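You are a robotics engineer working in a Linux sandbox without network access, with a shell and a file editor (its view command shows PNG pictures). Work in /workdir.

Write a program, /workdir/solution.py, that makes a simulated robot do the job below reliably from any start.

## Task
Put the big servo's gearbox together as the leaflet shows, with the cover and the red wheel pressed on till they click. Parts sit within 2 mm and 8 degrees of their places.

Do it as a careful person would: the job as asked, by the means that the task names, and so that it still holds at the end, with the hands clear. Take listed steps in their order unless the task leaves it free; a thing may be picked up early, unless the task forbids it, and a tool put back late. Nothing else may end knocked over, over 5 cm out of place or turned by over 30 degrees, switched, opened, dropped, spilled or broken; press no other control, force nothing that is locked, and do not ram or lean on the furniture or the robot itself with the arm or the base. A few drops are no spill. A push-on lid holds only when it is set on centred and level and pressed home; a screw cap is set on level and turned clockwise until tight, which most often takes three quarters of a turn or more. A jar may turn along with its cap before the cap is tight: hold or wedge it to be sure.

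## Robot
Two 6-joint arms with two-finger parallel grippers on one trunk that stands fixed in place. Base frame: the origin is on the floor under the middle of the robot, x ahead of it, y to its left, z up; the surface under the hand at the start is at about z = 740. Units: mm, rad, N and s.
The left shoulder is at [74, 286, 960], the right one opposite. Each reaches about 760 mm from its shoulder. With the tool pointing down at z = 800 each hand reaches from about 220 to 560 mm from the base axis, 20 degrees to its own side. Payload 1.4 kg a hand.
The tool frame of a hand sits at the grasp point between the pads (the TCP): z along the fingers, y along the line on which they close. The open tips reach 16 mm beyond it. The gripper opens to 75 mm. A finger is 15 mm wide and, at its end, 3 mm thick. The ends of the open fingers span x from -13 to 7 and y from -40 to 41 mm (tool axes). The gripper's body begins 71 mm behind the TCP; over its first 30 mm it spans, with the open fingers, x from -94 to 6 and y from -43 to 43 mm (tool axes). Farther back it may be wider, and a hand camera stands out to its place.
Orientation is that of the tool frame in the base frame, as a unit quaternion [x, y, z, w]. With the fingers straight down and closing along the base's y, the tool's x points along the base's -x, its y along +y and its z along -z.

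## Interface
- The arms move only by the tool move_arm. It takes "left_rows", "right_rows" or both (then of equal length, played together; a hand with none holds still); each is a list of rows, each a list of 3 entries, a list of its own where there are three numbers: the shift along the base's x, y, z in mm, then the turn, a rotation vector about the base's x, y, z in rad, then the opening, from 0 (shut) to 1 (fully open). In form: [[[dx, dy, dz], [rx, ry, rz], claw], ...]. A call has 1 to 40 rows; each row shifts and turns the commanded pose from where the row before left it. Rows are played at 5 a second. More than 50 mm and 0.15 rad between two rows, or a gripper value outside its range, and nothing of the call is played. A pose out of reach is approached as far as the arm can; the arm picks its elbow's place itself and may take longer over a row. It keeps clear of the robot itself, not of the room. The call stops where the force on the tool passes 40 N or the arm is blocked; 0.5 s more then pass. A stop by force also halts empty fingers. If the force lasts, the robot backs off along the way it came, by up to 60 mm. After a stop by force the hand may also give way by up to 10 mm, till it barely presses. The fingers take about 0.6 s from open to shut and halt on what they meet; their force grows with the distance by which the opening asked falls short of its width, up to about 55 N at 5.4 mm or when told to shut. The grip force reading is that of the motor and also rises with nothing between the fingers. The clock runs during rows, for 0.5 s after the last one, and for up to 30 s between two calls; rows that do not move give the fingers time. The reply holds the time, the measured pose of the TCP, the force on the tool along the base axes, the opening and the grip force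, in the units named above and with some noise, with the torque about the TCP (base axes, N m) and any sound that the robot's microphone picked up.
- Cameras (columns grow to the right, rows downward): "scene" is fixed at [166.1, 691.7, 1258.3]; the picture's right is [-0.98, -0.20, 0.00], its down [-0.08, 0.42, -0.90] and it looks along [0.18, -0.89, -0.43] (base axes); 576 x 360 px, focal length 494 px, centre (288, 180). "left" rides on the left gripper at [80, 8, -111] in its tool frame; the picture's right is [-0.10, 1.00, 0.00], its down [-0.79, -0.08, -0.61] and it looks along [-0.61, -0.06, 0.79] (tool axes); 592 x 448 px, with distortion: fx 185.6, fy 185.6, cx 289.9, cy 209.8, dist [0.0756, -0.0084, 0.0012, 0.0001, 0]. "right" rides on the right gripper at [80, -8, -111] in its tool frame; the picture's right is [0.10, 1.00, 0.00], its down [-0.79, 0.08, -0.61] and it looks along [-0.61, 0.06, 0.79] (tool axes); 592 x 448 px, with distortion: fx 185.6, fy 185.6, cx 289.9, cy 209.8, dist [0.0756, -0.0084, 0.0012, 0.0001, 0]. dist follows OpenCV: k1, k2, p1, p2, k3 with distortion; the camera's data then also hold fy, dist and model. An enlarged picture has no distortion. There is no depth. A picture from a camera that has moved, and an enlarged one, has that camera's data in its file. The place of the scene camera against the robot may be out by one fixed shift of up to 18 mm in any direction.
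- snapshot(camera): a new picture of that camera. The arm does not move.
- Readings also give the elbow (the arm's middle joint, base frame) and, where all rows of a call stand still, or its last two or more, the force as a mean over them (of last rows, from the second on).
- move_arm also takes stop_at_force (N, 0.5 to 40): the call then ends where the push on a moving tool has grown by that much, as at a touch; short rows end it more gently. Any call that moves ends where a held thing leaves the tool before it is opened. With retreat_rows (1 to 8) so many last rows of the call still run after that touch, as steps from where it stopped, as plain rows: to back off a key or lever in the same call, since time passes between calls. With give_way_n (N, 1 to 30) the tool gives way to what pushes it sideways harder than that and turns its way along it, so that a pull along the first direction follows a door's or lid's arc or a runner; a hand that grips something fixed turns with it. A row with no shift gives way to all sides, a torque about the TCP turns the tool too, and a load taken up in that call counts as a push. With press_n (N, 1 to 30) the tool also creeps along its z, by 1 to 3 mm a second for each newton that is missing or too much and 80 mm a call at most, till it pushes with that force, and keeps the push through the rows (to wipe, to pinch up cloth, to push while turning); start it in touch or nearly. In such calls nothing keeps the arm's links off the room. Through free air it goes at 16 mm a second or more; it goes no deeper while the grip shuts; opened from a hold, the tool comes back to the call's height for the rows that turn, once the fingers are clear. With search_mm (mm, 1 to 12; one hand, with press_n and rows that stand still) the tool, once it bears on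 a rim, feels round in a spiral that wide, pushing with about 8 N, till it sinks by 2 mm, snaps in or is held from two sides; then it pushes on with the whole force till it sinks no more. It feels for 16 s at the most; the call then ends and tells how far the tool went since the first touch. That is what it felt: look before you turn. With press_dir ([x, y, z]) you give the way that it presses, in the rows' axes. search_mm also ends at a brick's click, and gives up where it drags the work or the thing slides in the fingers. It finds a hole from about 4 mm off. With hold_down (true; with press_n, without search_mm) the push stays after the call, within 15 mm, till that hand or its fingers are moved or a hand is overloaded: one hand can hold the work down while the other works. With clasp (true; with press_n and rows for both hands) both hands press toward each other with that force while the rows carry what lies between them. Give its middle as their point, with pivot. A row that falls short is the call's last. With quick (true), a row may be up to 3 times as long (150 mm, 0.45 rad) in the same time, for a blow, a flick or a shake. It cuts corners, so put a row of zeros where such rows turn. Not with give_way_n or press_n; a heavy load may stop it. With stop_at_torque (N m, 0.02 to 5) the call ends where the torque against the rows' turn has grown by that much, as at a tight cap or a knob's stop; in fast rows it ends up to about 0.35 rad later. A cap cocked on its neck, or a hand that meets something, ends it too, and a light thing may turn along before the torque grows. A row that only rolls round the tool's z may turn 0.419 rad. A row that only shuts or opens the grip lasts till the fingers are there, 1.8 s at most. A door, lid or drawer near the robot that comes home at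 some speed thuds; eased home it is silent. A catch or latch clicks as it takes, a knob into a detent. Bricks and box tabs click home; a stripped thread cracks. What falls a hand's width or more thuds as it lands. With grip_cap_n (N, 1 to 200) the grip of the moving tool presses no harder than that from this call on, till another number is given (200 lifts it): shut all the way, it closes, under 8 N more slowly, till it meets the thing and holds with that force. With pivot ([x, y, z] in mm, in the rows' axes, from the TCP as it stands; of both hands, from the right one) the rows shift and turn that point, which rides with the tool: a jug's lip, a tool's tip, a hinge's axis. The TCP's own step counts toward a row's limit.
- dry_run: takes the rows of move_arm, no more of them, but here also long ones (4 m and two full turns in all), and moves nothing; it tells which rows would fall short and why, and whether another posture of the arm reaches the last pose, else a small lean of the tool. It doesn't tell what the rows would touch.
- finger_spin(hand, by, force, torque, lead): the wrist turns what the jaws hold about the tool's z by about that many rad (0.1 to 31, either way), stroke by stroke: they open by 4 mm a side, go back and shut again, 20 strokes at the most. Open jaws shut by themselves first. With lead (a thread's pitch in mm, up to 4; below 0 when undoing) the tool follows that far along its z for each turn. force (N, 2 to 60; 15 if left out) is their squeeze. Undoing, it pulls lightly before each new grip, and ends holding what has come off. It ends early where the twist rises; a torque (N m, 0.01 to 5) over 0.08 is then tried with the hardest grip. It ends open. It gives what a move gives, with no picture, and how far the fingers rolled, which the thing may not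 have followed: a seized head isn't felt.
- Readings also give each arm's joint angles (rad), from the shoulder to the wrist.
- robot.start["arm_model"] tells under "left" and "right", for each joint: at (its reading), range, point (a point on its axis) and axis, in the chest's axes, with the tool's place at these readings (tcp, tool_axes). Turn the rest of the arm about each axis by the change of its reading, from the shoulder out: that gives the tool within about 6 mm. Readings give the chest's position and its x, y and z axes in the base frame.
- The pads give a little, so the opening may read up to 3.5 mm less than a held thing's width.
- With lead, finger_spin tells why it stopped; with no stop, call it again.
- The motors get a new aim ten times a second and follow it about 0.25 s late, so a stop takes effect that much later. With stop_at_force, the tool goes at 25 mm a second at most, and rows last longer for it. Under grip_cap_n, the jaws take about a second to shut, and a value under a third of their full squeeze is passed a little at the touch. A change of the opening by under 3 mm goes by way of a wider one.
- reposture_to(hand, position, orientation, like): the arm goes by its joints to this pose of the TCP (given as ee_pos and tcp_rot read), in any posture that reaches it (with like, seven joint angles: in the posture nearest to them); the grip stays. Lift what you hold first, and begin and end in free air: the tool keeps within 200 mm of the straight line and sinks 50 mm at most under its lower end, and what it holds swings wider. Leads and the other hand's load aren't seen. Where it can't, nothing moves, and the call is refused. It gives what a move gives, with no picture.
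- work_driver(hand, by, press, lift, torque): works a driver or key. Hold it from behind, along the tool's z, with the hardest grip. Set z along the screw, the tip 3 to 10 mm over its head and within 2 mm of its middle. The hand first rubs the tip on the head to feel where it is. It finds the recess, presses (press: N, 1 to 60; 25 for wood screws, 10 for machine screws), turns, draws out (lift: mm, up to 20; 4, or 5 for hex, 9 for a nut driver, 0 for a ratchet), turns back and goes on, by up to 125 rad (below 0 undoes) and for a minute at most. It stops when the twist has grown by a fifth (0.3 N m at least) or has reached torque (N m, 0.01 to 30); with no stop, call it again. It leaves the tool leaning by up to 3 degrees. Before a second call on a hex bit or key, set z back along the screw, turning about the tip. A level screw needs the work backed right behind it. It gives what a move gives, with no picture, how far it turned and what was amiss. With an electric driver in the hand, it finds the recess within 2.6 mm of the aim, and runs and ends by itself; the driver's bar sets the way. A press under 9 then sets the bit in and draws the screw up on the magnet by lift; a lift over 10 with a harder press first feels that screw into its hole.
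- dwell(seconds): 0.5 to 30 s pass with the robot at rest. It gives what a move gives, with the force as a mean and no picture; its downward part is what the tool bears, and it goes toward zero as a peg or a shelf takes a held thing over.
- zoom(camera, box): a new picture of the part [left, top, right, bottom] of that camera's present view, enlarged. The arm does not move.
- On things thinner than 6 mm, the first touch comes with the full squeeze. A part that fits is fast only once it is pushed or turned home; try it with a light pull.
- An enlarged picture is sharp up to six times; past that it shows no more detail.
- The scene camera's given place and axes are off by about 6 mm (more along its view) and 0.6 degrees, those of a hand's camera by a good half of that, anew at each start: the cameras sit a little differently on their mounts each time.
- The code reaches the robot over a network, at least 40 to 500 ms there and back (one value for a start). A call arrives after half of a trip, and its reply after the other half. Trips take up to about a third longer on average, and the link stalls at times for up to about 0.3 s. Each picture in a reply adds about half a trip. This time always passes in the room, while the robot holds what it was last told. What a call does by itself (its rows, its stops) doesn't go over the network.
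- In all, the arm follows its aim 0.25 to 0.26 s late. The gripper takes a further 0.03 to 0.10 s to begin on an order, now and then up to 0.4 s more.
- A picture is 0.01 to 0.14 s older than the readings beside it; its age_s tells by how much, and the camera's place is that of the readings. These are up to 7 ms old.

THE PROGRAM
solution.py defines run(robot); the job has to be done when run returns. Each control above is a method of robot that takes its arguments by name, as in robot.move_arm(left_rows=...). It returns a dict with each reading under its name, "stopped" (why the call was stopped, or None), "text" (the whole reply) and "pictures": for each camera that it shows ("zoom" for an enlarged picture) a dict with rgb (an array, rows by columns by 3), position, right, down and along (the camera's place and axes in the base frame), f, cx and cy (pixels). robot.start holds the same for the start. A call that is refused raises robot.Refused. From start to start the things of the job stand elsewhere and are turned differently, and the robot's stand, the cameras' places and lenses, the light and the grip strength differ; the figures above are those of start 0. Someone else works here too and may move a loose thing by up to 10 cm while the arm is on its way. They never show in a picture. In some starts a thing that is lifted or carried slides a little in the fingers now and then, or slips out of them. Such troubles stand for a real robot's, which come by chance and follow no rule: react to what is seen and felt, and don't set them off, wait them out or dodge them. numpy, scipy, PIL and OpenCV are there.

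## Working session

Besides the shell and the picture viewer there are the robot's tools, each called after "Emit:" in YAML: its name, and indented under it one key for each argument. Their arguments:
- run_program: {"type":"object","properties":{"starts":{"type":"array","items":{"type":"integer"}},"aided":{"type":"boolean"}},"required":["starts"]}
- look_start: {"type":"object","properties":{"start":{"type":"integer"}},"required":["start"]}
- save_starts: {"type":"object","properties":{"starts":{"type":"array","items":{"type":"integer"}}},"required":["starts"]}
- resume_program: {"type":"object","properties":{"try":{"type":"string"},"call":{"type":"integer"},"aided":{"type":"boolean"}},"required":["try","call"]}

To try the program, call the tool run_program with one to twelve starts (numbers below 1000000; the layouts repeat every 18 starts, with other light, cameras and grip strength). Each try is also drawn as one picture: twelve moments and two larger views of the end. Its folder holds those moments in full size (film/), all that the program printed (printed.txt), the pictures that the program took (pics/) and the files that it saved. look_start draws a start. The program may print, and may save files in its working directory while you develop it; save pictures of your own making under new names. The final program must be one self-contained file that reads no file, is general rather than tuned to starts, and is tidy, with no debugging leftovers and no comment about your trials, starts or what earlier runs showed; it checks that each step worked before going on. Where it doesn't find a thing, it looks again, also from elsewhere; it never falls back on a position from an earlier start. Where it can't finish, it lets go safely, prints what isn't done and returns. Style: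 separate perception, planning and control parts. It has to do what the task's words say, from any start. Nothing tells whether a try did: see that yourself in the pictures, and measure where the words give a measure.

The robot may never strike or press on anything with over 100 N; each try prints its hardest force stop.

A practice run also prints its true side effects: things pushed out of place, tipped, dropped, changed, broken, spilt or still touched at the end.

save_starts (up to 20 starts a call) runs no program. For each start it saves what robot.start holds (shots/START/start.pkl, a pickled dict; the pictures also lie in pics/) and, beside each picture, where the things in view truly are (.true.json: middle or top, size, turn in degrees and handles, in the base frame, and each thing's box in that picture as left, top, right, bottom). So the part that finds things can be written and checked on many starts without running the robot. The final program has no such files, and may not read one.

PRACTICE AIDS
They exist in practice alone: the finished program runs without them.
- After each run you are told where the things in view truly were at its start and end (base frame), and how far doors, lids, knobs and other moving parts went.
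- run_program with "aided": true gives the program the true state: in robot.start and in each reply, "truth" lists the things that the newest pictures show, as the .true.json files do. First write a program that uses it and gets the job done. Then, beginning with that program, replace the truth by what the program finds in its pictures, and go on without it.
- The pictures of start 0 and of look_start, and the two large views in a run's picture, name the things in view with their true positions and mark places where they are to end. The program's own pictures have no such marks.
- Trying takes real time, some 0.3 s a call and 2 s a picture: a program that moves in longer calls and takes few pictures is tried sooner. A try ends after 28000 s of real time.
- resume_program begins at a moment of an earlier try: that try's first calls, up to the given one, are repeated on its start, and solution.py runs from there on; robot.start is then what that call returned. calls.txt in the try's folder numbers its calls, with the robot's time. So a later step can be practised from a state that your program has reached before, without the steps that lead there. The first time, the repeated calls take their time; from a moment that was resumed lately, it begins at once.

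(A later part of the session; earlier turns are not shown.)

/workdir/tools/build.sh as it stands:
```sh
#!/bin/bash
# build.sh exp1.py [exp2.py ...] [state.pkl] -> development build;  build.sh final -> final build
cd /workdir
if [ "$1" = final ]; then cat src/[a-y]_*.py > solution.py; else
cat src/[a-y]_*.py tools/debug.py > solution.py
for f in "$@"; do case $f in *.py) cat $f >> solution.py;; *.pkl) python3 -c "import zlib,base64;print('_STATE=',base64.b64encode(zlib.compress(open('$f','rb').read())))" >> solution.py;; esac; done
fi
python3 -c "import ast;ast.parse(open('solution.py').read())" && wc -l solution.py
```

```bash
cd /workdir; tools/build.sh final; sed -n 1,680p solution.py
```

```text
1919 solution.py
import itertools

import cv2
import numpy as np
from scipy.spatial import ConvexHull
from scipy.spatial.transform import Rotation


# ======================================================================================
# Geometry: poses are 4 x 4 matrices, lengths are mm, angles are rad
# ======================================================================================

def rot_matrix(vector):
    return cv2.Rodrigues(np.asarray(vector, float).reshape(3, 1))[0]


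def rot_vector(matrix):
    return Rotation.from_matrix(matrix).as_rotvec()


def pose(position=(0, 0, 0), rotation=None):
    result = np.eye(4)
    result[:3, 3] = position
    if rotation is not None:
        result[:3, :3] = rotation
    return result


def upright(position, yaw=0.0):
    return pose(position, rot_matrix([0, 0, yaw]))


def inverse(t):
    return pose(-t[:3, :3].T @ t[:3, 3], t[:3, :3].T)


def apply(t, points):
    return np.asarray(points, float) @ t[:3, :3].T + t[:3, 3]


def nudged(t, step):
    """The pose shifted by step[:3] and turned by step[3:], both in its own axes."""
    return t @ pose(step[:3], rot_matrix(step[3:]))


def offset(a, b):
    """The step that nudges pose a into pose b."""
    d = inverse(a) @ b
    return np.r_[d[:3, 3], rot_vector(d[:3, :3])]


def yaw_of(t):
    return np.arctan2(t[1, 0], t[0, 0])


def tilt_of(t):
    return np.arccos(np.clip(t[2, 2], -1, 1))


def fallen(t):
    return tilt_of(t) > 1


def levelled(t):
    """The pose without its tilt, if that is slight."""
    return upright(t[:3, 3], yaw_of(t)) if tilt_of(t) < 0.12 else t


def wrap(angle, period=2 * np.pi):
    return (angle + period / 2) % period - period / 2


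def unit(v):
    return v / np.maximum(np.linalg.norm(v, axis=-1, keepdims=True), 1e-9)


class Solid:
    """A convex body of one material, with the planes and edges of its hull."""

    def __init__(self, material, points):
        self.material = material
        self.points = np.asarray(points, float)
        hull = ConvexHull(self.points)
        self.planes = np.unique(hull.equations.round(6), axis=0)
        ends, faces = [], []
        for i, (triangle, neighbours) in enumerate(zip(hull.simplices, hull.neighbors)):
            for k, j in enumerate(neighbours):
                if j > i and hull.equations[i, :3] @ hull.equations[j, :3] < 0.99999:
                    ends.append(np.delete(triangle, k))
                    faces.append(hull.equations[[i, j]])
        self.ends = np.array(ends)
        self.faces = np.array(faces)

    def outline(self, eye, spacing):
        """Points on the silhouette seen from eye, and the outward direction at each."""
        facing = self.faces[:, :, :3] @ eye + self.faces[:, :, 3] > 0
        rim = facing[:, 0] != facing[:, 1]
        a, b = self.points[self.ends[rim, 0]], self.points[self.ends[rim, 1]]
        outward = unit(np.cross(b - a, a - eye))
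        outward *= np.sign(np.sum(outward * self.faces[rim, :, :3].sum(1), 1))[:, None]
        length = np.linalg.norm(b - a, axis=1)
        end = np.cumsum(length)
        along = np.arange(spacing / 2, end[-1] if len(end) else 0, spacing)
        k = np.searchsorted(end, along)
        share = (end[k] - along) / length[k]
        return b[k] + (a[k] - b[k]) * share[:, None], outward[k]

    def along_edges(self, count):
        """So many points on each edge."""
        return np.linspace(self.points[self.ends[:, 0]], self.points[self.ends[:, 1]], count).reshape(-1, 3)

    def distance(self, points):
        """How far the nearest of the points is from the body, at least."""
        return (points @ self.planes[:, :3].T + self.planes[:, 3]).max(1).min()

    def hit(self, eye, rays):
        """How far along each ray from eye the body is entered (inf where it is missed)."""
        rate = rays @ self.planes[:, :3].T
        gap = self.planes[:, :3] @ eye + self.planes[:, 3]
        reach = -gap / np.where(np.abs(rate) < 1e-12, 1e-12, rate)
        enter = np.where(rate < 0, reach, 0).max(1)
        leave = np.where(rate >= 0, reach, np.inf).min(1)
        return np.where(enter < leave, enter, np.inf)


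class Cog(Solid):
    """A toothed disc. Its outline is the edge of its top face, tooth by tooth.

    With plain sides, which look like the top, it is the lower edge on the near side instead.
    """

    def __init__(self, material, teeth, root, tip, bottom, top, foot=0.62, crown=0.34, plain_sides=False):
        super().__init__(material, ring([(tip - 0.2, bottom), (tip - 0.2, top)], 24))
        angle = (np.arange(teeth)[:, None] + np.array([-foot, -crown, crown, foot]) / 2).ravel() * 2 * np.pi / teeth
        radius = np.tile([root, tip, tip, root], teeth)
        self.rim = np.c_[radius * np.cos(angle), radius * np.sin(angle), np.full(len(angle), top)]
        self.drop = top - bottom if plain_sides else 0.0
        self.blurred = lathe(material, [((root + tip) / 2, z) for z in (top - self.drop - 0.1, top)], sides=32)

    def outline(self, eye, spacing):
        following = np.roll(self.rim, -1, 0)
        points, outward = (self.rim + following) / 2, unit(np.cross(following - self.rim, [0, 0, 1]))
        if not self.drop:
            return points, outward
        nearness = np.sum(unit(points[:, :2]) * unit((eye - points)[:, :2]), 1)
        points[nearness > 0, 2] -= self.drop
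        keep = (np.abs(nearness) > 0.6) | (np.arange(len(points)) % 4 == 1)
        return points[keep], outward[keep]


def ring(profile, sides, x=0.0, y=0.0):
    angle = np.arange(sides) * 2 * np.pi / sides
    grow = 2 / (1 + np.cos(np.pi / sides))
    return [(x + grow * r * np.cos(a), y + grow * r * np.sin(a), z) for r, z in profile for a in angle]


def box(material, xs, ys, zs):
    return Solid(material, [(x, y, z) for x in xs for y in ys for z in zs])


def block(material, half_x, half_y, bottom, top, chamfer, x=0.0, rounded=False):
    """An upright box with chamfered or rounded top and side edges."""
    ways = unit(np.array([(1, 0, 0), (0, 1, 0), (0, 0, 1)] + rounded * [(1, 1, 0), (1, 0, 1), (0, 1, 1)], float))
    upper = np.array([half_x, half_y, top]) + chamfer * (ways - 1)
    corner = list(upper) + [(a, b, bottom) for a, b, _ in upper[ways[:, 2] == 0]]
    return Solid(material, [(x + sx * a, sy * b, z) for a, b, z in corner for sx in (1, -1) for sy in (1, -1)])


def lathe(material, profile, x=0.0, y=0.0, sides=20):
    """An upright round body from (radius, height) pairs."""
    return Solid(material, ring(profile, sides, x, y))


# ======================================================================================
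# Perception: fitting the outline of a model to an enlarged picture
# ======================================================================================

CHANNELS = {"light": (1 / 3, 1 / 3, 1 / 3), "blue": (-1, 0, 1), "brass": (0.6, 0.4, -1), "red": (1, -0.5, -0.5)}
LIGHTER = {("screw", "plate"), ("ring", "cover"), ("nylon", "bench"), ("nylon", "plate"), ("nylon", "case")}
DARKER = {("plate", "bench"), ("cover", "bench"), ("cover", "deck"), ("cover", "nylon"), ("finger", "bench"),
          ("pin", "deck"), ("hole", "ring"), ("bore", "nylon")}
CHANNEL_NAMES = list(CHANNELS)


def contrast(inside, outside):
    """The channel and the sign of the step between two materials, or None if it is unreliable."""
    if outside == "finger":
        return None
    if (inside, outside) == ("hole", "red"):
        return CHANNEL_NAMES.index("red"), -1
    for colour in ("blue", "red", "brass"):
        if (inside == colour) != (outside == colour):
            return CHANNEL_NAMES.index(colour), 1 if inside == colour else -1
    if (inside, outside) in LIGHTER:
        return 0, 1
    return (0, -1) if (inside, outside) in DARKER else None


class Picture:
    """A picture with its lens. camera is the pose that the robot reports for it."""

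    def __init__(self, data):
        self.rgb = np.asarray(data["rgb"], np.float32)
        self.size = np.array(self.rgb.shape[1::-1])
        self.focal = float(data["f"])
        self.centre = np.array([data["cx"], data["cy"]]) - 0.5
        self.distortion = np.array(data.get("dist", np.zeros(5)), float)
        axes = np.array([data["right"], data["down"], data["along"]]).T
        self.camera = pose(data["position"], Rotation.from_matrix(axes).as_matrix())
        self._planes = {}

    def project(self, points):
        """The pixels of points that are given in the camera's axes."""
        flat = points[..., :2] / np.maximum(points[..., 2:], 1e-3)
        if self.distortion.any():
            r2 = np.minimum(np.sum(flat ** 2, -1, keepdims=True), 5.0)
            flat = flat * (1 + self.distortion[0] * r2 + self.distortion[1] * r2 ** 2)
        return flat * self.focal + self.centre

    def plane(self, channel, blur=0.8):
        if (channel, blur) not in self._planes:
            mixed = self.rgb @ np.array(CHANNELS[CHANNEL_NAMES[channel]], np.float32)
            self._planes[channel, blur] = cv2.GaussianBlur(mixed, (0, 0), blur)
        return self._planes[channel, blur]

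    def slope(self, channel, blur, border):
        """The direction of the channel's gradient, fading where it is weak, with a border of zeros."""
        if (channel, blur, border) not in self._planes:
            plane = self.plane(channel, blur)
            slope = np.array([cv2.Sobel(plane, -1, 1, 0), cv2.Sobel(plane, -1, 0, 1)]) / 8
            slope /= np.sqrt(np.sum(slope ** 2, 0) + (7 / blur) ** 2)
            self._planes[channel, blur, border] = np.pad(slope, ((0, 0), (border, border), (border, border)))
        return self._planes[channel, blur, border]

    def sample(self, channel, pixels, blur=0.8):
        pixels = np.asarray(pixels, np.float32)
        return cv2.remap(self.plane(channel, blur), pixels[..., 0], pixels[..., 1], cv2.INTER_CUBIC,
                         borderMode=cv2.BORDER_REPLICATE)


class Edges:
    """The outline points of a model that a picture should show, with the contrast due at each."""

    def __init__(self, picture, solids, place, others=(), spacing=1.5):
        self.picture = picture
        eye = inverse(place)[:3, 3]
        outlines = [solid.outline(eye, spacing) for solid in solids]
        points, outward = (np.vstack(part) for part in zip(*outlines))
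        owner = np.repeat(np.arange(len(solids)), [len(p) for p, _ in outlines])
        bodies = [(solid, place) for solid in solids] + list(others)
        materials = [solid.material for solid, _ in bodies] + ["bench"]
        shifts = np.array([-0.1, -0.6, 0.1, 0.6, 1.6])
        rays = apply(place, (points + shifts[:, None, None] * outward).reshape(-1, 3))
        depth = [solid.hit(inverse(t)[:3, 3], rays @ t[:3, :3]) for solid, t in bodies]
        depth = np.array(depth + [np.full(len(rays), 1e6)]).reshape(len(materials), len(shifts), -1)
        toothed = np.array([isinstance(solid, Cog) for solid in solids])[owner]
        depth[owner[toothed], :, toothed] = np.array([0.999, 0.999, np.inf, np.inf, np.inf])
        first = depth.argmin(0)
        near_finger = (np.array(materials)[first] == "finger") & (np.array(materials)[owner] != "finger")
        rule = np.zeros((len(points), 2), int)
        for k in np.flatnonzero((first[0] == owner) & ~near_finger.any(0)):
            inside, deeper, outside, farther = (materials[i] for i in first[:4, k])
            if toothed[k]:
                rule[k] = (0, 1) if first[1, k] == owner[k] and inside == "nylon" else (0, 0)
                rule[k] = (CHANNEL_NAMES.index("brass"), 1) if first[1, k] == owner[k] and inside == "brass" else rule[k]
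            elif inside == deeper and contrast(inside, outside) == contrast(inside, farther):
                rule[k] = contrast(inside, outside) or (0, 0)
        pixels = picture.project(apply(place, points))
        keep = (rule[:, 1] != 0) & (pixels > 4).all(1) & (pixels < picture.size - 5).all(1)
        self.points, self.outward, self.owner, self.toothed = points[keep], outward[keep], owner[keep], toothed[keep]
        self.channel, self.sign = rule[keep].T
        self.faint = np.array(materials)[self.owner] == "hole"

    def __len__(self):
        return len(self.points)

    def share(self, found):
        """How much of the outline is found. Small holes vanish in a shadow, so a fit without them counts nearly as much."""
        return max(found.mean(), 0.76 * found[~self.faint].sum() / max((~self.faint).sum(), 12))

    def seen(self, place):
        """The pixels of the points and the outward normals there."""
        pixels = self.picture.project(apply(place, self.points))
        return pixels, unit(self.picture.project(apply(place, self.points + 0.01 * self.outward)) - pixels)

    def search(self, place, reach, blur=0.8):
        """The strongest fitting step across each point: its pixel, the normal and its strength."""
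        pixels, normals = self.seen(place)
        steps = np.arange(-reach - 1, reach + 1.01, 0.5)
        line = pixels[:, None] + normals[:, None] * steps[:, None]
        profile = np.zeros(line.shape[:2], np.float32)
        for channel in np.unique(self.channel):
            profile[self.channel == channel] = self.picture.sample(channel, line[self.channel == channel], blur)
        slope, steps = (profile[:, :-2] - profile[:, 2:]) * self.sign[:, None], steps[1:-1]
        row = np.arange(len(self))
        k = (slope * (1 - 0.4 * (steps / reach) ** 2))[:, 1:-1].argmax(1) + 1
        for _ in range(2):
            k = np.clip(k + (slope[row, k + 1] > slope[row, k]) - (slope[row, k - 1] > slope[row, k]), 1, len(steps) - 2)
        before, peak, after = slope[row, k - 1], slope[row, k], slope[row, k + 1]
        at = steps[k] + 0.5 * np.clip(0.5 * (before - after) / np.minimum(before - 2 * peak + after, -1e-6), -1, 1)
        return pixels + normals * at[:, None], normals, np.where((peak >= before) & (peak >= after), peak, 0)

    def jacobian(self, place, normals):
        """How far each point moves along its normal for a nudge of the model."""
        q = apply(place, self.points)
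        pull = np.c_[normals, -np.sum(normals * q[:, :2], 1) / q[:, 2]] * self.picture.focal / q[:, 2:]
        pull = pull @ place[:3, :3]
        return np.c_[pull, np.cross(self.points, pull)]

    def best_shift(self, place, reach, blur):
        """The model moved across the view to where its outline fits best, and the score there."""
        if len(self) < 12:
            return place, -1.0
        pixels, normals = self.seen(place)
        pixels = np.clip(pixels, 0, self.picture.size - 1)
        span = 2 * reach + 1
        score = np.zeros((span, span), np.float32)
        for channel in np.unique(self.channel):
            slope = self.picture.slope(channel, blur, reach)
            mine = self.channel == channel
            for (u, v), (a, b) in zip(pixels[mine].round().astype(int), normals[mine] * self.sign[mine, None]):
                score -= a * slope[0, v:v + span, u:u + span] + b * slope[1, v:v + span, u:u + span]
< truncated lines 324-361 >
...le = picture.focal / guesses[0][2, 3]
    reach = int(min(slack * scale + 2, 200))
    blur = max(model.grain * scale, 0.8)
    near = [int(np.ceil(share * blur + 1)) for share in (2.5, 1.8, 1.0)] + [2]
    far = [3 * near[0], 2 * near[0]] + near

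    def shifted(place):
        return Edges(picture, model.solids, place, others, model.spacing).best_shift(place, reach, blur)

    def starts():
        first = shifted(guesses[0])
        if first[1] > 0.45:
            yield first[0], near
        trials = [shifted(nudged(guess, [0, 0, 0, 0, 0, turn])) for guess in guesses for turn in model.turns]
        trials.sort(key=lambda trial: -trial[1])
        yield from [(trials[0][0], near), (trials[0][0], far)] + [(place, near) for place, _ in trials[1:4]]

    best = Fit(guesses[0])
    for place, reaches in starts():
        fit = refine(picture, model.solids, place, others, spread, reaches, spacing=model.spacing)
        best = fit if fit.share > best.share else best
        if best.share > enough:
            break
    return best


# ======================================================================================
# Perception: the shapes of the servo, its parts and the robot
# ======================================================================================

BENCH = 740.0
DECK = 51.2
MOTOR_PINION, MIDDLE_PIN, OUTPUT_PIN = 25.15, 9.0, -10.1


class Model:
    """Solids in a frame whose origin is the middle of the underside.

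    grain is the size of the finest detail that a fit has to tell apart. The teeth or holes repeat
    so many times around, and a fit tries so many turns within one such period. rests are the
    poses in which the thing may lie on a given footprint.
    """

    def __init__(self, name, solids, grain, repeats=1, trials=1, spacing=1.0, rests=(np.eye(4),)):
        self.name, self.solids, self.grain, self.spacing, self.rests = name, solids, grain, spacing, rests
        self.period = 2 * np.pi / repeats
        self.turns = wrap(np.arange(trials) * self.period / trials, self.period)
        points = np.vstack([solid.points for solid in solids])
        self.height = points[:, 2].max()
        self.radius = np.linalg.norm(points[:, :2], axis=1).max()

    def at(self, place):
        return [(solid, place) for solid in self.solids]

    def plain(self):
        """The model as it looks from afar, where teeth and small holes blur."""
        return Model(self.name, [s.blurred if isinstance(s, Cog) else s for s in self.solids if s.material != "hole"], 0.6)


def servo_solids():
    solids = [block("plate", 56.05, 32, 0, 7.1, 1), block("case", 35, 19, 7.1, 23.7, 0.76),
              block("blue", 35, 18.96, 23.72, 44.93, 0.76), block("deck", 31.88, 15.72, 44.93, DECK, 1.57),
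              lathe("brass", [(3.13, DECK), (3.13, 54.8)], MOTOR_PINION),
              lathe("pin", [(2.44, DECK), (2.44, 59.0), (1.2, 61.0)], OUTPUT_PIN),
              lathe("pin", [(1.74, DECK), (1.74, 60.1), (1.0, 61.8)], MIDDLE_PIN)]
    solids += [block("case", 3.5, 14.3, 7.1, 25.3, 1, x) for x in (-38.5, 38.5)]
    return solids + [lathe("screw", [(3.06, 7.1), (3.06, 7.4)], x, y, 12) for x in (-48.2, 48.2) for y in (-24.1, 24.1)]


def nylon_solids():
    return [Cog("nylon", 52, 12.46, 13.49, 0, 3.62), lathe("nylon", [(5.48, 3.62), (5.48, 12.06)]),
            lathe("bore", [(2.01, 12.06), (2.01, 12.16)])]


def brass_solids():
    return [Cog("brass", 50, 13.55, 14.48, 4.29, 10.01, 0.5, 0.42, True), lathe("brass", [(4.44, 0), (4.44, 20.5)]),
            lathe("pin", [(3.5, 20.5), (3.5, 25.0), (2.37, 27.1)])]


def cover_solids():
    return [block("cover", 34.93, 18.83, 0, 22.2, 1.55, rounded=True),
            lathe("ring", [(7.9, 22.1), (7.9, 22.75)], OUTPUT_PIN, sides=32)]


def cover_rests():
    """Upright or on either long side, and either way round."""
    sides = [pose([0, 11.1 * way, 18.83], rot_matrix([way * np.pi / 2, 0, 0])) for way in (1, -1)]
    return [upright(0, turn) @ rest for rest in [np.eye(4)] + sides for turn in (0, np.pi)]


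def wheel_solids():
    holes = [(0, 0, 1.5)] + [(11 * np.cos(a), 11 * np.sin(a), 1.3) for a in np.arange(12) * np.pi / 6]
    return ([lathe("red", [(15, 6.9), (15, 11)], sides=48), lathe("red", [(7.35, 0), (7.35, 6.9)])]
            + [lathe("hole", [(r, 11), (r, 11.1)], x, y, 8) for x, y, r in holes])


SERVO = Model("servo", servo_solids(), 0.6, spacing=1.5)
NYLON = Model("nylon gear", nylon_solids(), 0.16, 52, 3)
BRASS = Model("output gear", brass_solids(), 0.16, 50, 3)
COVER = Model("cover", cover_solids(), 0.6, rests=cover_rests())
WHEEL = Model("red wheel", wheel_solids(), 0.35, 12, 6)


class Grip:
    """The fingertips close from opening on a part where it is width wide, at tips above its underside.

    turn is the yaw of the hand against the part, or None if that is free. shift is the x of the grasp on the part.
    """

    def __init__(self, tips, width, opening, turn=None, shift=0.0):
        self.tips, self.width, self.opening, self.turn, self.shift = tips, width, opening, turn, shift
        self.tight = opening - width < 10

    def holds(self, width):
        return self.width - 4.5 < width < self.width + 2


class Piece:
    """A thing that can be picked up with any of its grips."""

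    def __init__(self, model, grips):
        self.model, self.name, self.grips, self.round = model, model.name, grips, grips[0].turn is None


class Part(Piece):
    """A part and how it is fitted. Heights are those of its underside, in the servo's frame.

    It may first touch the servo at touch, has to be centred at gate and ends at home.
    It is fitted with the first of its grips; the others serve to move it on the bench.
    A part that snaps has a button: the x of the place on its top where it may be pressed.
    """

    def __init__(self, model, x, touch, gate, home, grips, button=None):
        super().__init__(model, grips)
        self.x, self.touch, self.gate, self.home = x, touch, gate, home
        self.button, self.snaps = button, button is not None
        self.seat = pose([x, 0, home])


COVER_GRIPS = [Grip(8.5, 38.0, 58, 0.0, shift) for shift in (0, -20, 20)] + [Grip(10.0, 70.0, 75, np.pi / 2)]
PARTS = [Part(NYLON, MIDDLE_PIN, 62.0, 62.0, DECK, [Grip(6.2, 10.9, 30)]),
         Part(BRASS, OUTPUT_PIN, 61.2, 61.2, DECK, [Grip(13.2, 8.8, 26)]),
         Part(COVER, 0.0, 62.0, 57.0, 44.9, COVER_GRIPS, button=14.0),
         Part(WHEEL, OUTPUT_PIN, 79.5, 79.5, 71.8, [Grip(3.5, 30.0, 48)], button=0.0)]
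SIDEWAYS = Piece(Model("cover on its side", [Solid("cover", apply(COVER.rests[2], COVER.solids[0].points))], 0.6),
                 [Grip(24.0, 70.0, 75, np.pi / 2)])


def assembled(parts):
    """The servo with these parts in their seats."""
    added = [Solid(solid.material, apply(part.seat, solid.points)) for part in parts for solid in part.model.solids]
    return Model("servo", SERVO.solids + added, SERVO.grain, spacing=SERVO.spacing)


PLATFORM = box("platform", (-200, 158), (-900, 900), (815, 863))
FINGERTIP, PAD_MIDDLE = 16.0, -2.0
FINGER_SECTIONS = [  # z, front x, back x, then y beyond half the opening: inner and outer front, outer and inner back
    (FINGERTIP, 4.46, -8.33, -0.1, 2.8, 2.8, 0.0), (-11.28, 4.69, -32.23, 0.44, 7.52, 3.17, 0.87),
    (-46.29, 4.46, -59.66, 2.3, 22.28, 16.62, 2.6), (-62.0, 6.5, -90.0, 3.1, 23.9, 23.9, 5.2)]


def fingers(width):
    """Both fingers in the tool frame."""
    rims = [[(x, width / 2 + y, z) for x, y in zip((front, front, back, back), ys)] for z, front, back, *ys in FINGER_SECTIONS]
    solids = [Solid("finger", np.array(a + b) * [1, side, 1]) for side in (1, -1) for a, b in zip(rims, rims[1:])]
    return Model("fingers", solids, 0.6)


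# ======================================================================================
# Perception: where the hands and their cameras truly are
# ======================================================================================

SIDES = ("left", "right")
JOINTS = [0, 1, 3, 4, 5, 6]


class Chain:
    """The six joints of one arm."""

    def __init__(self, start, side):
        model = start["arm_model"][side]
        chest = pose(start["chest position"], Rotation.from_matrix(np.array(start["chest axes"], float).T).as_matrix())
        self.home = np.array(model["at"])[JOINTS]
        self.range = np.array(model["range"])[JOINTS]
        self.points = apply(chest, np.array(model["point"])[JOINTS])
        self.axes = unit(np.array(model["axis"])[JOINTS] @ chest[:3, :3].T)
        self.tool = chest @ pose(model["tcp"], Rotation.from_matrix(np.array(model["tool_axes"]).T).as_matrix())

    def links(self, joints):
        """The tool's pose, and a point on each joint's axis with that axis."""
        frame, points, axes = np.eye(4), [], []
        for point, axis, turn in zip(self.points, self.axes, joints - self.home):
            points.append(apply(frame, point))
            axes.append(frame[:3, :3] @ axis)
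            rotation = rot_matrix(axis * turn)
            frame = frame @ pose(point - rotation @ point, rotation)
        return frame @ self.tool, np.array(points), np.array(axes)

    def forward(self, joints):
        return self.links(joints)[0]

    def jacobian(self, joints, point=None):
        """The tool's pose, and the shift of a point on it with its turn, in base axes, per rad of each joint."""
        tool, points, axes = self.links(joints)
        point = tool[:3, 3] if point is None else point
        return tool, np.vstack([np.cross(axes, point - points).T, axes.T])

    def solve(self, target, joints):
        """The joint angles for a tool pose, found from the given ones, or None if it is out of reach."""
        joints = np.array(joints, float)
        scale = np.array([1, 1, 1, 200, 200, 200])
        for _ in range(30):
            tool, jacobian = self.jacobian(joints)
            miss = np.r_[target[:3, 3] - tool[:3, 3], rot_vector(target[:3, :3] @ tool[:3, :3].T)] * scale
            if np.abs(miss).max() < 0.01:
                return joints
            jacobian *= scale[:, None]
            step = np.linalg.solve(jacobian.T @ jacobian + np.eye(6), jacobian.T @ miss)
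            joints += step * min(1, 0.4 / np.abs(step).max())
        return None

    def blend(self, reading, joints):
        """The joint angles that agree best with a reading of the tool's pose and the coarser one of the joints."""
        tool, jacobian = self.jacobian(joints)
        trust = 1 / np.array([0.1] * 3 + [0.001] * 3)
        miss = np.r_[reading[:3, 3] - tool[:3, 3], rot_vector(reading[:3, :3] @ tool[:3, :3].T)] * trust
        jacobian *= trust[:, None]
        return joints + np.linalg.solve(jacobian.T @ jacobian + np.eye(6) / 0.001 ** 2, jacobian.T @ miss)

    def margin(self, joints):
        """How far the joints are from their nearest stop."""
        return min((joints - self.range[:, 0]).min(), (self.range[:, 1] - joints).min())


def tool_reading(reply, side):
    return pose(reply[side + "_ee_pos"], Rotation.from_quat(reply[side + "_tcp_rot"]).as_matrix())


class Calibration:
    """Estimates each joint's zero error, each camera's mount and the servo's place from all sightings."""

    SPREAD = np.r_[[0.05] * 6, [3.0] * 3, [0.007] * 3]
    ARM_NOISE = np.diag(np.square([0.7, 0.7, 0.7, 0.004, 0.004, 0.004]))
    FINGER_NOISE = np.diag(np.square([0.2, 0.2, 0.2, 0.003, 0.003, 0.003]))

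    def __init__(self, start):
        self.chains = {side: Chain(start, side) for side in SIDES}
        self.given_mounts = {side: inverse(tool_reading(start, side)) @ Picture(start["pictures"][side]).camera for side in SIDES}
        self.errors = {side: np.zeros(12) for side in SIDES}
        self.servo = None
        self.sightings = []

    def zeros(self, side):
        return self.errors[side][:6]

    def mount(self, side):
        return nudged(self.given_mounts[side], self.errors[side][6:])

    def tool(self, side, joints):
        return self.chains[side].forward(joints + self.zeros(side))

    def camera(self, side, joints):
        return self.tool(side, joints) @ self.mount(side)

    def add(self, side, joints, fit, of_servo):
        """Takes in a sighting of the servo or of the hand's own fingers."""
        noise = np.linalg.inv(fit.weight + np.diag([1e-2] * 3 + [1e2] * 3)) + (self.ARM_NOISE if of_servo else self.FINGER_NOISE)
        self.sightings.append((side, joints, fit.place, np.linalg.inv(noise), of_servo))
        if of_servo and self.servo is None:
            seen = self.camera(side, joints) @ fit.place
            self.servo = upright([seen[0, 3], seen[1, 3], BENCH], yaw_of(seen))
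        for _ in range(3):
            self._improve()

    def _improve(self):
        values = np.r_[self.errors["left"], self.errors["right"], 0, 0, 0 if self.servo is None else self.servo[2, 3] - BENCH, 0]
        normal = np.diag(1 / np.square(np.r_[self.SPREAD, self.SPREAD, 100, 100, 1.0, 1]))
        pull = -normal @ values
        for side, joints, place, weight, of_servo in self.sightings:
            first = 12 * SIDES.index(side)
            jacobian = np.zeros((6, 28))
            turn = place[:3, :3].T
            jacobian[:3, first + 6:first + 12] = turn @ np.c_[np.eye(3), np.cross(np.eye(3), place[:3, 3]).T]
            jacobian[3:, first + 9:first + 12] = turn
            if of_servo:
                seen = self.camera(side, joints) @ place
                arm = self.chains[side].jacobian(joints + self.zeros(side), seen[:3, 3])[1]
                jacobian[:, first:first + 6] = np.vstack([seen[:3, :3].T @ arm[:3], seen[:3, :3].T @ arm[3:]])
                jacobian[[0, 1, 2, 5], [24, 25, 26, 27]] = -1
                miss = offset(seen, self.servo)
            else:
                miss = offset(self.mount(side) @ place, np.eye(4))
            weight = weight / (1 + miss @ weight @ miss / 40)
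            normal += jacobian.T @ weight @ jacobian
            pull += jacobian.T @ weight @ miss
        step = np.linalg.solve(normal, pull)
        self.errors = {"left": self.errors["left"] + step[:12], "right": self.errors["right"] + step[12:24]}
        if self.servo is not None:
            self.servo = nudged(self.servo, np.r_[step[24:27], 0, 0, step[27]])


# ======================================================================================
# Perception: looking at things with the hand cameras
# ======================================================================================

class View:
    """One enlarged picture, with the arm's state at that moment."""

    def __init__(self, picture, side, joints, width, calibration):
        self.picture, self.side, self.joints, self.calibration = picture, side, joints, calibration
        self.fingers = fingers(width)

    @property
    def camera(self):
        return self.calibration.camera(self.side, self.joints)

    @property
    def tool(self):
        return self.calibration.tool(self.side, self.joints)

    def fit(self, model, guesses, others, spread, slack, enough=0.85):
```

```bash
cd /workdir; cat src/d_kinematics.py src/e_eyes.py
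```

```text
# ======================================================================================
# Perception: where the hands and their cameras truly are
# ======================================================================================

SIDES = ("left", "right")
JOINTS = [0, 1, 3, 4, 5, 6]


class Chain:
    """The six joints of one arm."""

    def __init__(self, start, side):
        model = start["arm_model"][side]
        chest = pose(start["chest position"], Rotation.from_matrix(np.array(start["chest axes"], float).T).as_matrix())
        self.home = np.array(model["at"])[JOINTS]
        self.range = np.array(model["range"])[JOINTS]
        self.points = apply(chest, np.array(model["point"])[JOINTS])
        self.axes = unit(np.array(model["axis"])[JOINTS] @ chest[:3, :3].T)
        self.tool = chest @ pose(model["tcp"], Rotation.from_matrix(np.array(model["tool_axes"]).T).as_matrix())

    def links(self, joints):
        """The tool's pose, and a point on each joint's axis with that axis."""
        frame, points, axes = np.eye(4), [], []
        for point, axis, turn in zip(self.points, self.axes, joints - self.home):
            points.append(apply(frame, point))
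            axes.append(frame[:3, :3] @ axis)
            rotation = rot_matrix(axis * turn)
            frame = frame @ pose(point - rotation @ point, rotation)
        return frame @ self.tool, np.array(points), np.array(axes)

    def forward(self, joints):
        return self.links(joints)[0]

    def jacobian(self, joints, point=None):
        """The tool's pose, and the shift of a point on it with its turn, in base axes, per rad of each joint."""
        tool, points, axes = self.links(joints)
        point = tool[:3, 3] if point is None else point
        return tool, np.vstack([np.cross(axes, point - points).T, axes.T])

    def solve(self, target, joints):
        """The joint angles for a tool pose, found from the given ones, or None if it is out of reach."""
        joints = np.array(joints, float)
        scale = np.array([1, 1, 1, 200, 200, 200])
        for _ in range(30):
            tool, jacobian = self.jacobian(joints)
            miss = np.r_[target[:3, 3] - tool[:3, 3], rot_vector(target[:3, :3] @ tool[:3, :3].T)] * scale
            if np.abs(miss).max() < 0.01:
                return joints
            jacobian *= scale[:, None]
            step = np.linalg.solve(jacobian.T @ jacobian + np.eye(6), jacobian.T @ miss)
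            joints += step * min(1, 0.4 / np.abs(step).max())
        return None

    def blend(self, reading, joints):
        """The joint angles that agree best with a reading of the tool's pose and the coarser one of the joints."""
        tool, jacobian = self.jacobian(joints)
        trust = 1 / np.array([0.1] * 3 + [0.001] * 3)
        miss = np.r_[reading[:3, 3] - tool[:3, 3], rot_vector(reading[:3, :3] @ tool[:3, :3].T)] * trust
        jacobian *= trust[:, None]
        return joints + np.linalg.solve(jacobian.T @ jacobian + np.eye(6) / 0.001 ** 2, jacobian.T @ miss)

    def margin(self, joints):
        """How far the joints are from their nearest stop."""
        return min((joints - self.range[:, 0]).min(), (self.range[:, 1] - joints).min())


def tool_reading(reply, side):
    return pose(reply[side + "_ee_pos"], Rotation.from_quat(reply[side + "_tcp_rot"]).as_matrix())


class Calibration:
    """Estimates each joint's zero error, each camera's mount and the servo's place from all sightings."""

    SPREAD = np.r_[[0.05] * 6, [3.0] * 3, [0.007] * 3]
    ARM_NOISE = np.diag(np.square([0.7, 0.7, 0.7, 0.004, 0.004, 0.004]))
    FINGER_NOISE = np.diag(np.square([0.2, 0.2, 0.2, 0.003, 0.003, 0.003]))

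    def __init__(self, start):
        self.chains = {side: Chain(start, side) for side in SIDES}
        self.given_mounts = {side: inverse(tool_reading(start, side)) @ Picture(start["pictures"][side]).camera for side in SIDES}
        self.errors = {side: np.zeros(12) for side in SIDES}
        self.servo = None
        self.sightings = []

    def zeros(self, side):
        return self.errors[side][:6]

    def mount(self, side):
        return nudged(self.given_mounts[side], self.errors[side][6:])

    def tool(self, side, joints):
        return self.chains[side].forward(joints + self.zeros(side))

    def camera(self, side, joints):
        return self.tool(side, joints) @ self.mount(side)

    def add(self, side, joints, fit, of_servo):
        """Takes in a sighting of the servo or of the hand's own fingers."""
        noise = np.linalg.inv(fit.weight + np.diag([1e-2] * 3 + [1e2] * 3)) + (self.ARM_NOISE if of_servo else self.FINGER_NOISE)
        self.sightings.append((side, joints, fit.place, np.linalg.inv(noise), of_servo))
        if of_servo and self.servo is None:
            seen = self.camera(side, joints) @ fit.place
            self.servo = upright([seen[0, 3], seen[1, 3], BENCH], yaw_of(seen))
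        for _ in range(3):
            self._improve()

    def _improve(self):
        values = np.r_[self.errors["left"], self.errors["right"], 0, 0, 0 if self.servo is None else self.servo[2, 3] - BENCH, 0]
        normal = np.diag(1 / np.square(np.r_[self.SPREAD, self.SPREAD, 100, 100, 1.0, 1]))
        pull = -normal @ values
        for side, joints, place, weight, of_servo in self.sightings:
            first = 12 * SIDES.index(side)
            jacobian = np.zeros((6, 28))
            turn = place[:3, :3].T
            jacobian[:3, first + 6:first + 12] = turn @ np.c_[np.eye(3), np.cross(np.eye(3), place[:3, 3]).T]
            jacobian[3:, first + 9:first + 12] = turn
            if of_servo:
                seen = self.camera(side, joints) @ place
                arm = self.chains[side].jacobian(joints + self.zeros(side), seen[:3, 3])[1]
                jacobian[:, first:first + 6] = np.vstack([seen[:3, :3].T @ arm[:3], seen[:3, :3].T @ arm[3:]])
                jacobian[[0, 1, 2, 5], [24, 25, 26, 27]] = -1
                miss = offset(seen, self.servo)
            else:
                miss = offset(self.mount(side) @ place, np.eye(4))
            weight = weight / (1 + miss @ weight @ miss / 40)
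            normal += jacobian.T @ weight @ jacobian
            pull += jacobian.T @ weight @ miss
        step = np.linalg.solve(normal, pull)
        self.errors = {"left": self.errors["left"] + step[:12], "right": self.errors["right"] + step[12:24]}
        if self.servo is not None:
            self.servo = nudged(self.servo, np.r_[step[24:27], 0, 0, step[27]])


# ======================================================================================
# Perception: looking at things with the hand cameras
# ======================================================================================

class View:
    """One enlarged picture, with the arm's state at that moment."""

    def __init__(self, picture, side, joints, width, calibration):
        self.picture, self.side, self.joints, self.calibration = picture, side, joints, calibration
        self.fingers = fingers(width)

    @property
    def camera(self):
        return self.calibration.camera(self.side, self.joints)

    @property
    def tool(self):
        return self.calibration.tool(self.side, self.joints)

    def fit(self, model, guesses, others, spread, slack, enough=0.85):
        """Matches a model near any of the guessed poses. others are (model, pose) pairs that may hide it."""
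        into_camera = inverse(self.camera)
        hiding = self.fingers.at(into_camera @ self.tool)
        for other, place in others:
            hiding += other.at(into_camera @ place)
        return match(self.picture, model, [into_camera @ guess for guess in guesses], hiding, spread, slack, enough)

    def along_sight(self, place, depths):
        """The pose moved toward or away from the camera by each of depths."""
        ray = unit(place[:3, 3] - self.camera[:3, 3])
        return [pose(ray * depth) @ place for depth in depths]


class Eyes:
    def __init__(self, robot, calibration):
        self.robot, self.calibration = robot, calibration
        self.lenses = {side: Picture(robot.start["pictures"][side]) for side in SIDES}

    def _view(self, arm, data):
        return View(Picture(data), arm.side, arm.joints, arm.width, self.calibration)

    def wide(self, arm):
        return self._view(arm, self.robot.snapshot(camera=arm.side)["pictures"][arm.side])

    def _zoom(self, arm, centre, half):
        part = np.r_[centre - half, centre + half].tolist()
        return self._view(arm, self.robot.zoom(camera=arm.side, box=part)["pictures"]["zoom"])

    def ahead(self, arm):
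        """An enlarged picture of the part of the view that the fingers leave free."""
        size = self.lenses[arm.side].size
        return self._zoom(arm, size * [0.5, 0.27], size * 0.27)

    def close(self, arm, points, border=8.0):
        """An enlarged picture that holds the given points with a border of that many mm."""
        lens = self.lenses[arm.side]
        points = apply(inverse(arm.camera), np.atleast_2d(points))
        pixels = lens.project(points)
        extent = np.ptp(pixels, axis=0) + 2 * border * lens.focal / max(points[:, 2].mean(), 50)
        half = lens.size / 2 * np.clip((extent / lens.size).max(), 1 / 6, 0.8)
        return self._zoom(arm, np.clip((pixels.min(0) + pixels.max(0)) / 2 + 0.5, half, lens.size - half), half)

    def learn_mount(self, arm):
        """Finds the camera's true place on the hand from the look of the open fingers."""
        corners = [[x, side * (arm.width / 2 + y), z] for side in (1, -1) for x, y, z in ((0, 3, FINGERTIP), (5, 10, -25))]
        view = self.close(arm, apply(arm.tool, corners))
        fit = match(view.picture, view.fingers, [inverse(self.calibration.mount(arm.side))], (), Calibration.SPREAD[6:], 12)
        if fit.share > 0.6:
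            self.calibration.add(arm.side, view.joints, fit, False)
        return fit.share > 0.6

    def learn_servo(self, view, slack):
        """Improves the calibration with this view, if it shows the servo well."""
        fit = view.fit(SERVO, [self.calibration.servo], (), (10, 10, 10, 0.06, 0.06, 0.1), slack)
        good = fit.share > 0.7 and fit.count > 100
        if good:
            self.calibration.add(view.side, view.joints, fit, True)
        return good


def corners_of(model, place):
    return apply(place, np.vstack([solid.points for solid in model.solids]))


class Trouble(Exception):
    """A step has not worked."""


class Lost(Trouble):
    """A thing is not where it was expected."""


class NotFound(Trouble):
    """A thing is not seen from anywhere."""


class Watch:
    """Follows a part in a hand, and the servo below it, through the camera of that hand."""

    FIRM = (0.08, 0.08, 0.08, 0.002, 0.002, 0.05)
    LOOSE = (3, 3, 3, 0.05, 0.05, 0.1)
    BODY = np.array([[x, y, z] for x in (-35, 35) for y in (-19, 19) for z in (24, 50)])

    def __init__(self, eyes, arm, model, in_hand, assembly):
        self.eyes, self.arm, self.model, self.assembly = eyes, arm, model, assembly
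        self.in_hand = self.reference = in_hand
        self.servo = eyes.calibration.servo

    @property
    def place(self):
        return self.arm.tool @ self.in_hand

    @property
    def relative(self):
        """The part's pose in the servo's frame."""
        return inverse(self.servo) @ self.place

    def _follow_part(self, view, others, afresh):
        """Keeps the part's place in the fingers, unless a free fit is clear or explains much more of its outline."""
        if not self.arm.loaded:
            raise Lost(f"the {self.model.name} has slipped out of the fingers")
        expected, into_tool = view.tool @ self.reference, inverse(view.tool) @ view.camera
        fit = view.fit(self.model, [expected], others, self.FIRM, 0.3, 0.72)
        if afresh or fit.share < 0.7:
            loose = view.fit(self.model, view.along_sight(expected, (0, 3, -3)), others, self.LOOSE, 8, 0.8)
            if loose.share > max(0.55, fit.share - 0.05, min(fit.share + 0.15, 0.8)):
                fit, self.reference = loose, into_tool @ loose.place
            elif fit.share < 0.47:
                raise Lost(f"the {self.model.name} is not seen in the hand")
        self.in_hand = into_tool @ fit.place

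    def look_at_part(self):
        self._follow_part(self.eyes.close(self.arm, corners_of(self.model, self.place), 12), (), True)
        self.reference = self.in_hand

    def note_touch(self, height):
        """Corrects the part's distance from the camera, now that it is known to rest no higher than this."""
        sight = unit(self.place[:3, 3] - self.arm.camera[:3, 3])
        surplus = self.relative[2, 3] - height
        if 0.5 < surplus < 4:
            self.in_hand = self.reference = inverse(self.arm.tool) @ pose(sight * surplus / -sight[2]) @ self.place

    def look(self, afresh=False):
        """Measures the part and the servo in one picture."""
        view = self.eyes.close(self.arm, np.vstack([corners_of(self.model, self.place), apply(self.servo, self.BODY)]), 4)
        self._follow_part(view, [(self.assembly, self.servo)], afresh)
        hiding = [(self.model, self.place)]
        level = upright(self.servo[:3, 3], yaw_of(self.servo))
        fit = view.fit(self.assembly, [level], hiding, (2, 2, 2, 0.005, 0.005, 0.02), 6, 0.7)
        if fit.share < 0.5:
            raise Lost("the servo is not seen under the hand")
        self.servo = view.camera @ fit.place
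        return self.relative
```

```bash
cd /workdir; cat src/f_arm.py
```

```text
# ======================================================================================
# Control: one arm with its gripper
# ======================================================================================

FULL_OPENING = 75.0
DOWN = np.diag([-1.0, 1.0, -1.0])
WAIST, SHOULDER, ELBOW, WRIST_PITCH, WRIST_YAW, WRIST_ROLL = range(6)


def hand_pose(position, yaw, pitch=0.0):
    """Fingers down, with the wrist on the side that yaw points to. pitch swings the tips toward the camera."""
    return pose(position, rot_matrix([0, 0, yaw]) @ rot_matrix([0, pitch, 0]) @ DOWN)


def hand_yaw(tool):
    return yaw_of(tool @ pose(rotation=DOWN))


def way_up(tool):
    """The step for each mm that a hand rises: straight up, or back along the fingers where they point under the platform."""
    return tool[:3, 2] / tool[2, 2] if tool[0, 3] < 240 and tool[0, 2] < 0 else np.array([0, 0, 1.0])


def raised(tool, height):
    return pose(height * way_up(tool)) @ tool


class Stuck(Trouble):
    """A thing does not go where it should."""


class Unreachable(Trouble):
    """No posture of the arm gets the hand there."""


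class Arm:
    """Moves an arm in the calibrated frame.

    Each joint is a spring between its aim and its angle, held by friction. trail has, for either
    direction, how far the aim is ahead of a sliding joint; it is learnt as the arm moves.
    """

    STIFFNESS = 1000.0 * np.array([80, 80, 80, 10, 10, 10])
    FRICTION = np.array([0.005, 0.029, 0.018, 0.013, 0.012, 0.017])
    SAG = np.array([0, 0.003, 0.005, 0, 0, 0])
    STICTION = 0.010
    STRAIGHTEST = 0.48
    GUARDED = np.vstack([box("hand", *sides).along_edges(12) for sides in (
        ((-19, 7), (-41, 41), (-73, 12)), ((-91, 5), (-60, 60), (-100, -46)), ((57, 97), (-18, 18), (-129, -112)))])
    KEEP_OUT = [box("platform", (-200, 166), (-900, 900), (793, 862)),
                box("shoulder", (-200, 112), (235, 365), (793, 1000)), box("shoulder", (-200, 112), (-365, -235), (793, 1000))]

    def __init__(self, robot, side, calibration):
        self.robot, self.side, self.calibration = robot, side, calibration
        self.chain, self.sign = calibration.chains[side], 1 if side == "left" else -1
        self.aim, self.aim_unsure = self.chain.home.copy(), False
        self.trail = np.array([-self.FRICTION, self.FRICTION]) - self.SAG
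        self.kick = np.full((2, 6), 0.004)
        self.opening = FULL_OPENING
        self.heard = ""
        self.note(robot.start)
        self.rest = self.joints

    def note(self, reply):
        rough = np.array(reply[self.side + "_joint angles"])[JOINTS]
        self.joints = self.chain.blend(tool_reading(reply, self.side), rough)
        self.width = reply[self.side + "_grip_width"]
        self.force = np.array(reply.get(self.side + "_mean force", reply[self.side + "_wrist_force"]), float)
        self.heard += str(reply.get("heard", ""))
        self.reply = reply

    @property
    def tool(self):
        return self.calibration.tool(self.side, self.joints)

    @property
    def camera(self):
        return self.calibration.camera(self.side, self.joints)

    @property
    def snapped(self):
        """Whether a catch has been heard to take, and not to let go since."""
        return max(self.heard.rfind("snap"), self.heard.rfind("click")) > self.heard.rfind("pop")

    @property
    def loaded(self):
        return self.opening == 0 and self.width > 2

    def heading(self, point):
        """The direction from the shoulder to a point."""
        return np.arctan2(point[1] - self.chain.points[0, 1], point[0] - self.chain.points[0, 0])

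    def jacobian(self, point):
        return self.chain.jacobian(self.joints + self.calibration.zeros(self.side), point)[1]

    def lead(self, direction):
        """How far the aim has to be ahead of joints that slide in the given direction (-1 to 1 each)."""
        return self.trail.mean(0) + np.asarray(direction) * (self.trail[1] - self.trail[0]) / 2

    def body_room(self, joints):
        """How far the hand stays from where the robot keeps it off its own body, with the aim led down and on its way up."""
        aims = joints, joints + self.lead(np.eye(6)[SHOULDER]) + self.STICTION * np.eye(6)[SHOULDER]
        points = np.vstack([apply(self.chain.forward(aim), self.GUARDED) for aim in aims])
        heights = range(0, 121, 20) if points[:, 0].min() < 200 else [0]
        way = way_up(self.calibration.tool(self.side, joints))
        return min(solid.distance(points + height * way) for solid in self.KEEP_OUT for height in heights)

    def joints_for(self, target):
        """The joint readings at which the tool is at target, or None."""
        zeros = self.calibration.zeros(self.side)
        joints = self.chain.solve(target, self.natural(target) + zeros)
        if joints is None or self.chain.margin(joints - zeros) < 0.04 or (joints - zeros)[ELBOW] < self.STRAIGHTEST:
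            return None
        return joints - zeros

    def natural(self, target):
        """Elbow-up joint angles that face target, with the wrist turned to its yaw."""
        reach = target[:3, 3] - self.chain.points[0]
        home = self.chain.tool[:3, 3] - self.chain.points[0]
        swing = wrap(np.arctan2(reach[1], reach[0]) - np.arctan2(home[1], home[0]))
        roll = yaw_of(target) - yaw_of(self.chain.tool) - swing
        joints = np.array([self.chain.home[0] + swing * np.sign(self.chain.axes[0, 2]), 0.7, 1.4, 1.0, np.pi / 2, 0])
        joints[5] = wrap(self.chain.home[5] + roll * np.sign(self.chain.axes[5, 2]))
        return joints

    def goal_for(self, target):
        goal = self.joints_for(target)
        if goal is None:
            raise Unreachable(f"the {self.side} arm cannot reach {target[:3, 3].round()}")
        return goal

    def within_reach(self, target):
        """The target, with the fingers leaning away from the shoulder as far as it takes to reach it."""
        across = unit(np.cross(target[:3, 3] - self.chain.points[0], [0, 0, 1]))
        for lean in np.arange(0, 0.9, 0.05):
            leaning = pose(target[:3, 3], rot_matrix(across * lean) @ target[:3, :3])
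            joints = self.joints_for(leaning)
            if joints is not None and self.chain.margin(joints) > 0.1:
                return leaning
        return target

    def play(self, path, opening=None, **options):
        """Commands the joint angles of path, one row each, or more where a row would be too long."""
        self.opening = self.opening if opening is None else float(np.clip(opening, 0, FULL_OPENING))
        aims = [self.aim]
        for aim in np.clip(path, self.chain.range[:, 0] + 0.002, self.chain.range[:, 1] - 0.002):
            step = offset(self.chain.forward(aims[-1]), self.chain.forward(aim))
            count = int(max(np.linalg.norm(step[:3]) / 46, np.linalg.norm(step[3:]) / 0.14)) + 1
            aims += list(np.linspace(aims[-1], aim, count + 1)[1:])
        for first in range(0, len(aims) - 1, 40):
            poses = [self.chain.forward(aim) for aim in aims[first:first + 41]]
            rows = [[(b[:3, 3] - a[:3, 3]).tolist(), rot_vector(b[:3, :3] @ a[:3, :3].T).tolist(), self.opening / FULL_OPENING]
                    for a, b in zip(poses, poses[1:])]
            self.note(self.robot.move_arm(**{self.side + "_rows": rows}, **options))
            self.aim = aims[first + len(rows)]
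            if self.reply["stopped"] or "out of reach" in self.reply["text"]:
                self.aim, self.rest, self.aim_unsure = self.joints + self.lead(0), self.joints, True
                break
        return self.reply

    def reset_aim(self):
        """After a stop, gives the arm a known aim again. The hand has to be in free air."""
        aim = self.joints + self.lead(0)
        goal = self.chain.forward(aim)
        try:
            self.note(self.robot.reposture_to(hand=self.side, position=goal[:3, 3].tolist(), like=np.insert(aim, 2, 0).tolist(),
                                              orientation=Rotation.from_matrix(goal[:3, :3]).as_quat().tolist()))
            self.aim, self.rest = aim, self.joints
        except self.robot.Refused as refusal:
            print(refusal)
        self.aim_unsure = False

    def line(self, start, goal, step):
        """Joint angles that take the tool along a straight line, easing in and out."""
        a, b = self.chain.forward(start), self.chain.forward(goal)
        shift, sweep = b[:3, 3] - a[:3, 3], np.abs(goal - start)
        count = int(max(np.linalg.norm(shift) / step, sweep[WAIST] / 0.12, np.linalg.norm(offset(a, b)[3:]) / 0.125)) + 3
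        speeds = np.minimum(np.minimum(np.arange(count) + 1, np.arange(count, 0, -1)), 3.0)
        path = []
        for share in np.cumsum(speeds) / speeds.sum():
            near = start + share * (goal - start)
            joints = self.chain.solve(pose(a[:3, 3] + share * shift, self.chain.forward(near)[:3, :3]), near)
            path.append(near if joints is None or self.chain.margin(joints) < 0.02 else joints)
        return path

    def go(self, *targets, opening=None, step=40.0, free=True):
        """Takes the tool through the targets in straight lines, with the aim led ahead by the friction."""
        path, start = [], self.joints
        for target in targets:
            line = self.line(start, self.goal_for(target), step)
            travel = line[-1] - ([start] + line)[len(line) // 2 - 1]
            lead = self.lead(np.sign(travel) * (np.abs(travel) > 0.003))
            path += [joints + lead for joints in [start] + line]
            start = line[-1]
        self.play(path + path[-1:], opening)
        self.settle()
        if free and not self.aim_unsure and np.abs(travel[:WRIST_PITCH]).max() < 0.15:
            self._learn(np.sign(travel) * (np.abs(travel) > 0.01))

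    def settle(self):
        """Waits until the joints have come to rest."""
        for _ in range(6):
            before = self.joints
            self.note(self.robot.dwell(seconds=0.5))
            if np.abs(self.joints - before).max() < 0.004:
                break
        self.rest = self.joints

    def _learn(self, direction):
        """Puts the surplus lead of joints that have slid freely down to their friction."""
        surplus = (self.aim - self.joints - self.lead(direction)) * (direction != 0)
        self.trail += np.clip(surplus, -0.015, 0.015) * (0.18 + 0.07 * np.array([-direction, direction]))

    def grip(self, opening, rows=5, **options):
        """Moves the fingers while the joints rest in the middle of their friction."""
        return self.play([self.rest + self.lead(0)] * rows, opening, **options)

    def squeeze(self):
        self.grip(0, 6, grip_cap_n=200)

    def release(self, opening):
        """Eases the grip off by degrees before it opens, so that no strained finger flicks what it held."""
        for cap in (25, 12, 5):
            self.play([self.aim] * 2, grip_cap_n=cap)
        self.grip(opening)

    def turns_for(self, point, shift, yaw=0.0):
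        """The turns of shoulder and wrist that shift a point of the hand and turn it about the vertical."""
        used = [SHOULDER, WRIST_PITCH, WRIST_YAW, WRIST_ROLL]
        turns = np.zeros(6)
        turns[used] = np.linalg.solve(self.jacobian(point)[np.ix_([0, 1, 2, 5], used)], np.r_[shift, yaw])
        return turns

    def creep(self, turns):
        """Turns joints by less than they would jump when they break loose, with a short pulse whose height is learnt."""
        way, wanted = np.sign(turns), np.minimum(np.abs(turns), 0.008)
        which, before = ((way > 0).astype(int), np.arange(6)), self.joints
        self.play([self.rest + self.lead(way) + way * (self.kick[which] + 2.5 * wanted), self.rest + self.lead(0)])
        self.rest = np.where(way, self.joints, self.rest)
        self.kick[which] += np.clip(1.2 * (wanted - (self.joints - before) * way), -0.006, 0.005) * np.abs(way)
        self.kick = np.clip(self.kick, -0.012, 0.03)

    def miss(self, held, goal):
        """The turns that take a frame in the hand to the position and yaw of goal, and the mm that each of them makes."""
        place = self.tool @ held
        turns = self.turns_for(place[:3, 3], (goal - place)[:3, 3], wrap(yaw_of(goal) - yaw_of(place)))
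        lever = np.linalg.norm(self.jacobian(place[:3, 3])[:3], axis=0)
        lever[WRIST_ROLL] = 30
        return turns, np.abs(turns * lever)

    def steer(self, held, goal, tolerance):
        """Nudges each joint until its share of the miss is within its tolerance."""
        for _ in range(10):
            if self.aim_unsure:
                raise Stuck(f"the {self.side} arm has been stopped on its way")
            turns, miss = self.miss(held, goal)
            if (miss < tolerance).all():
                break
            self.creep(turns * (miss > 0.8 * tolerance))

    def ease(self, turns):
        """Slides joints by a little. If the hand is blocked, it pushes with a few newtons at most."""
        aim = np.where(turns, self.joints, self.rest) + self.lead(np.sign(turns)) + turns
        self.play([(self.aim + aim) / 2, aim])
        self.rest = np.where(turns, self.joints, self.rest)

    def lower(self, point, depth):
        """Eases a point of the hand straight down, by depth or a little more."""
        turns = self.turns_for(point, [0, 0, -depth]) * np.isin(range(6), [SHOULDER, WRIST_PITCH])
        self.ease(turns + self.STICTION * np.eye(6)[SHOULDER])

    def touch_down(self, point, depth):
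        """Lowers a point of the hand in small steps until it comes to rest on something, by depth at most."""
        for _ in range(int(depth / 4)):
            before = self.tool[2, 3]
            self.lower(point, 4.5)
            if before - self.tool[2, 3] < 1:
                break

    def push(self, point, force, rows=3):
        """Presses a point of the hand down with force. Each joint is wound up by its share, so the hand stays put."""
        wind_up = self.jacobian(point)[:3].T @ [0, 0, -force] / self.STIFFNESS
        aim = self.rest + wind_up + self.lead(np.eye(6)[SHOULDER])
        return self.play(list(np.linspace(self.aim, aim, rows + 1)[1:]) + [aim] * 2)

    def press(self, point, forces):
        """Pushes harder and harder until a catch is heard to take."""
        for force in forces:
            if self.snapped or self.aim_unsure:
                break
            self.push(point, force, 2)
        self.push(point, 3, 2)

    def wiggle(self, point, force, shove, angles):
        """Shoves a point of the hand to and fro along each of the angles while it bears down with force."""
        wind_up = self.jacobian(point)[:3].T / self.STIFFNESS[:, None]
        middle = self.rest + wind_up @ [0, 0, -force] + self.lead(np.eye(6)[SHOULDER])
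        path = [middle]
        for angle in angles:
            swing = wind_up @ [shove * np.cos(angle), shove * np.sin(angle), 0]
            path += [middle + share * swing for share in (0.6, 1, 1, 0, -0.6, -1, -1, 0)]
        return self.play(path + [middle])
```

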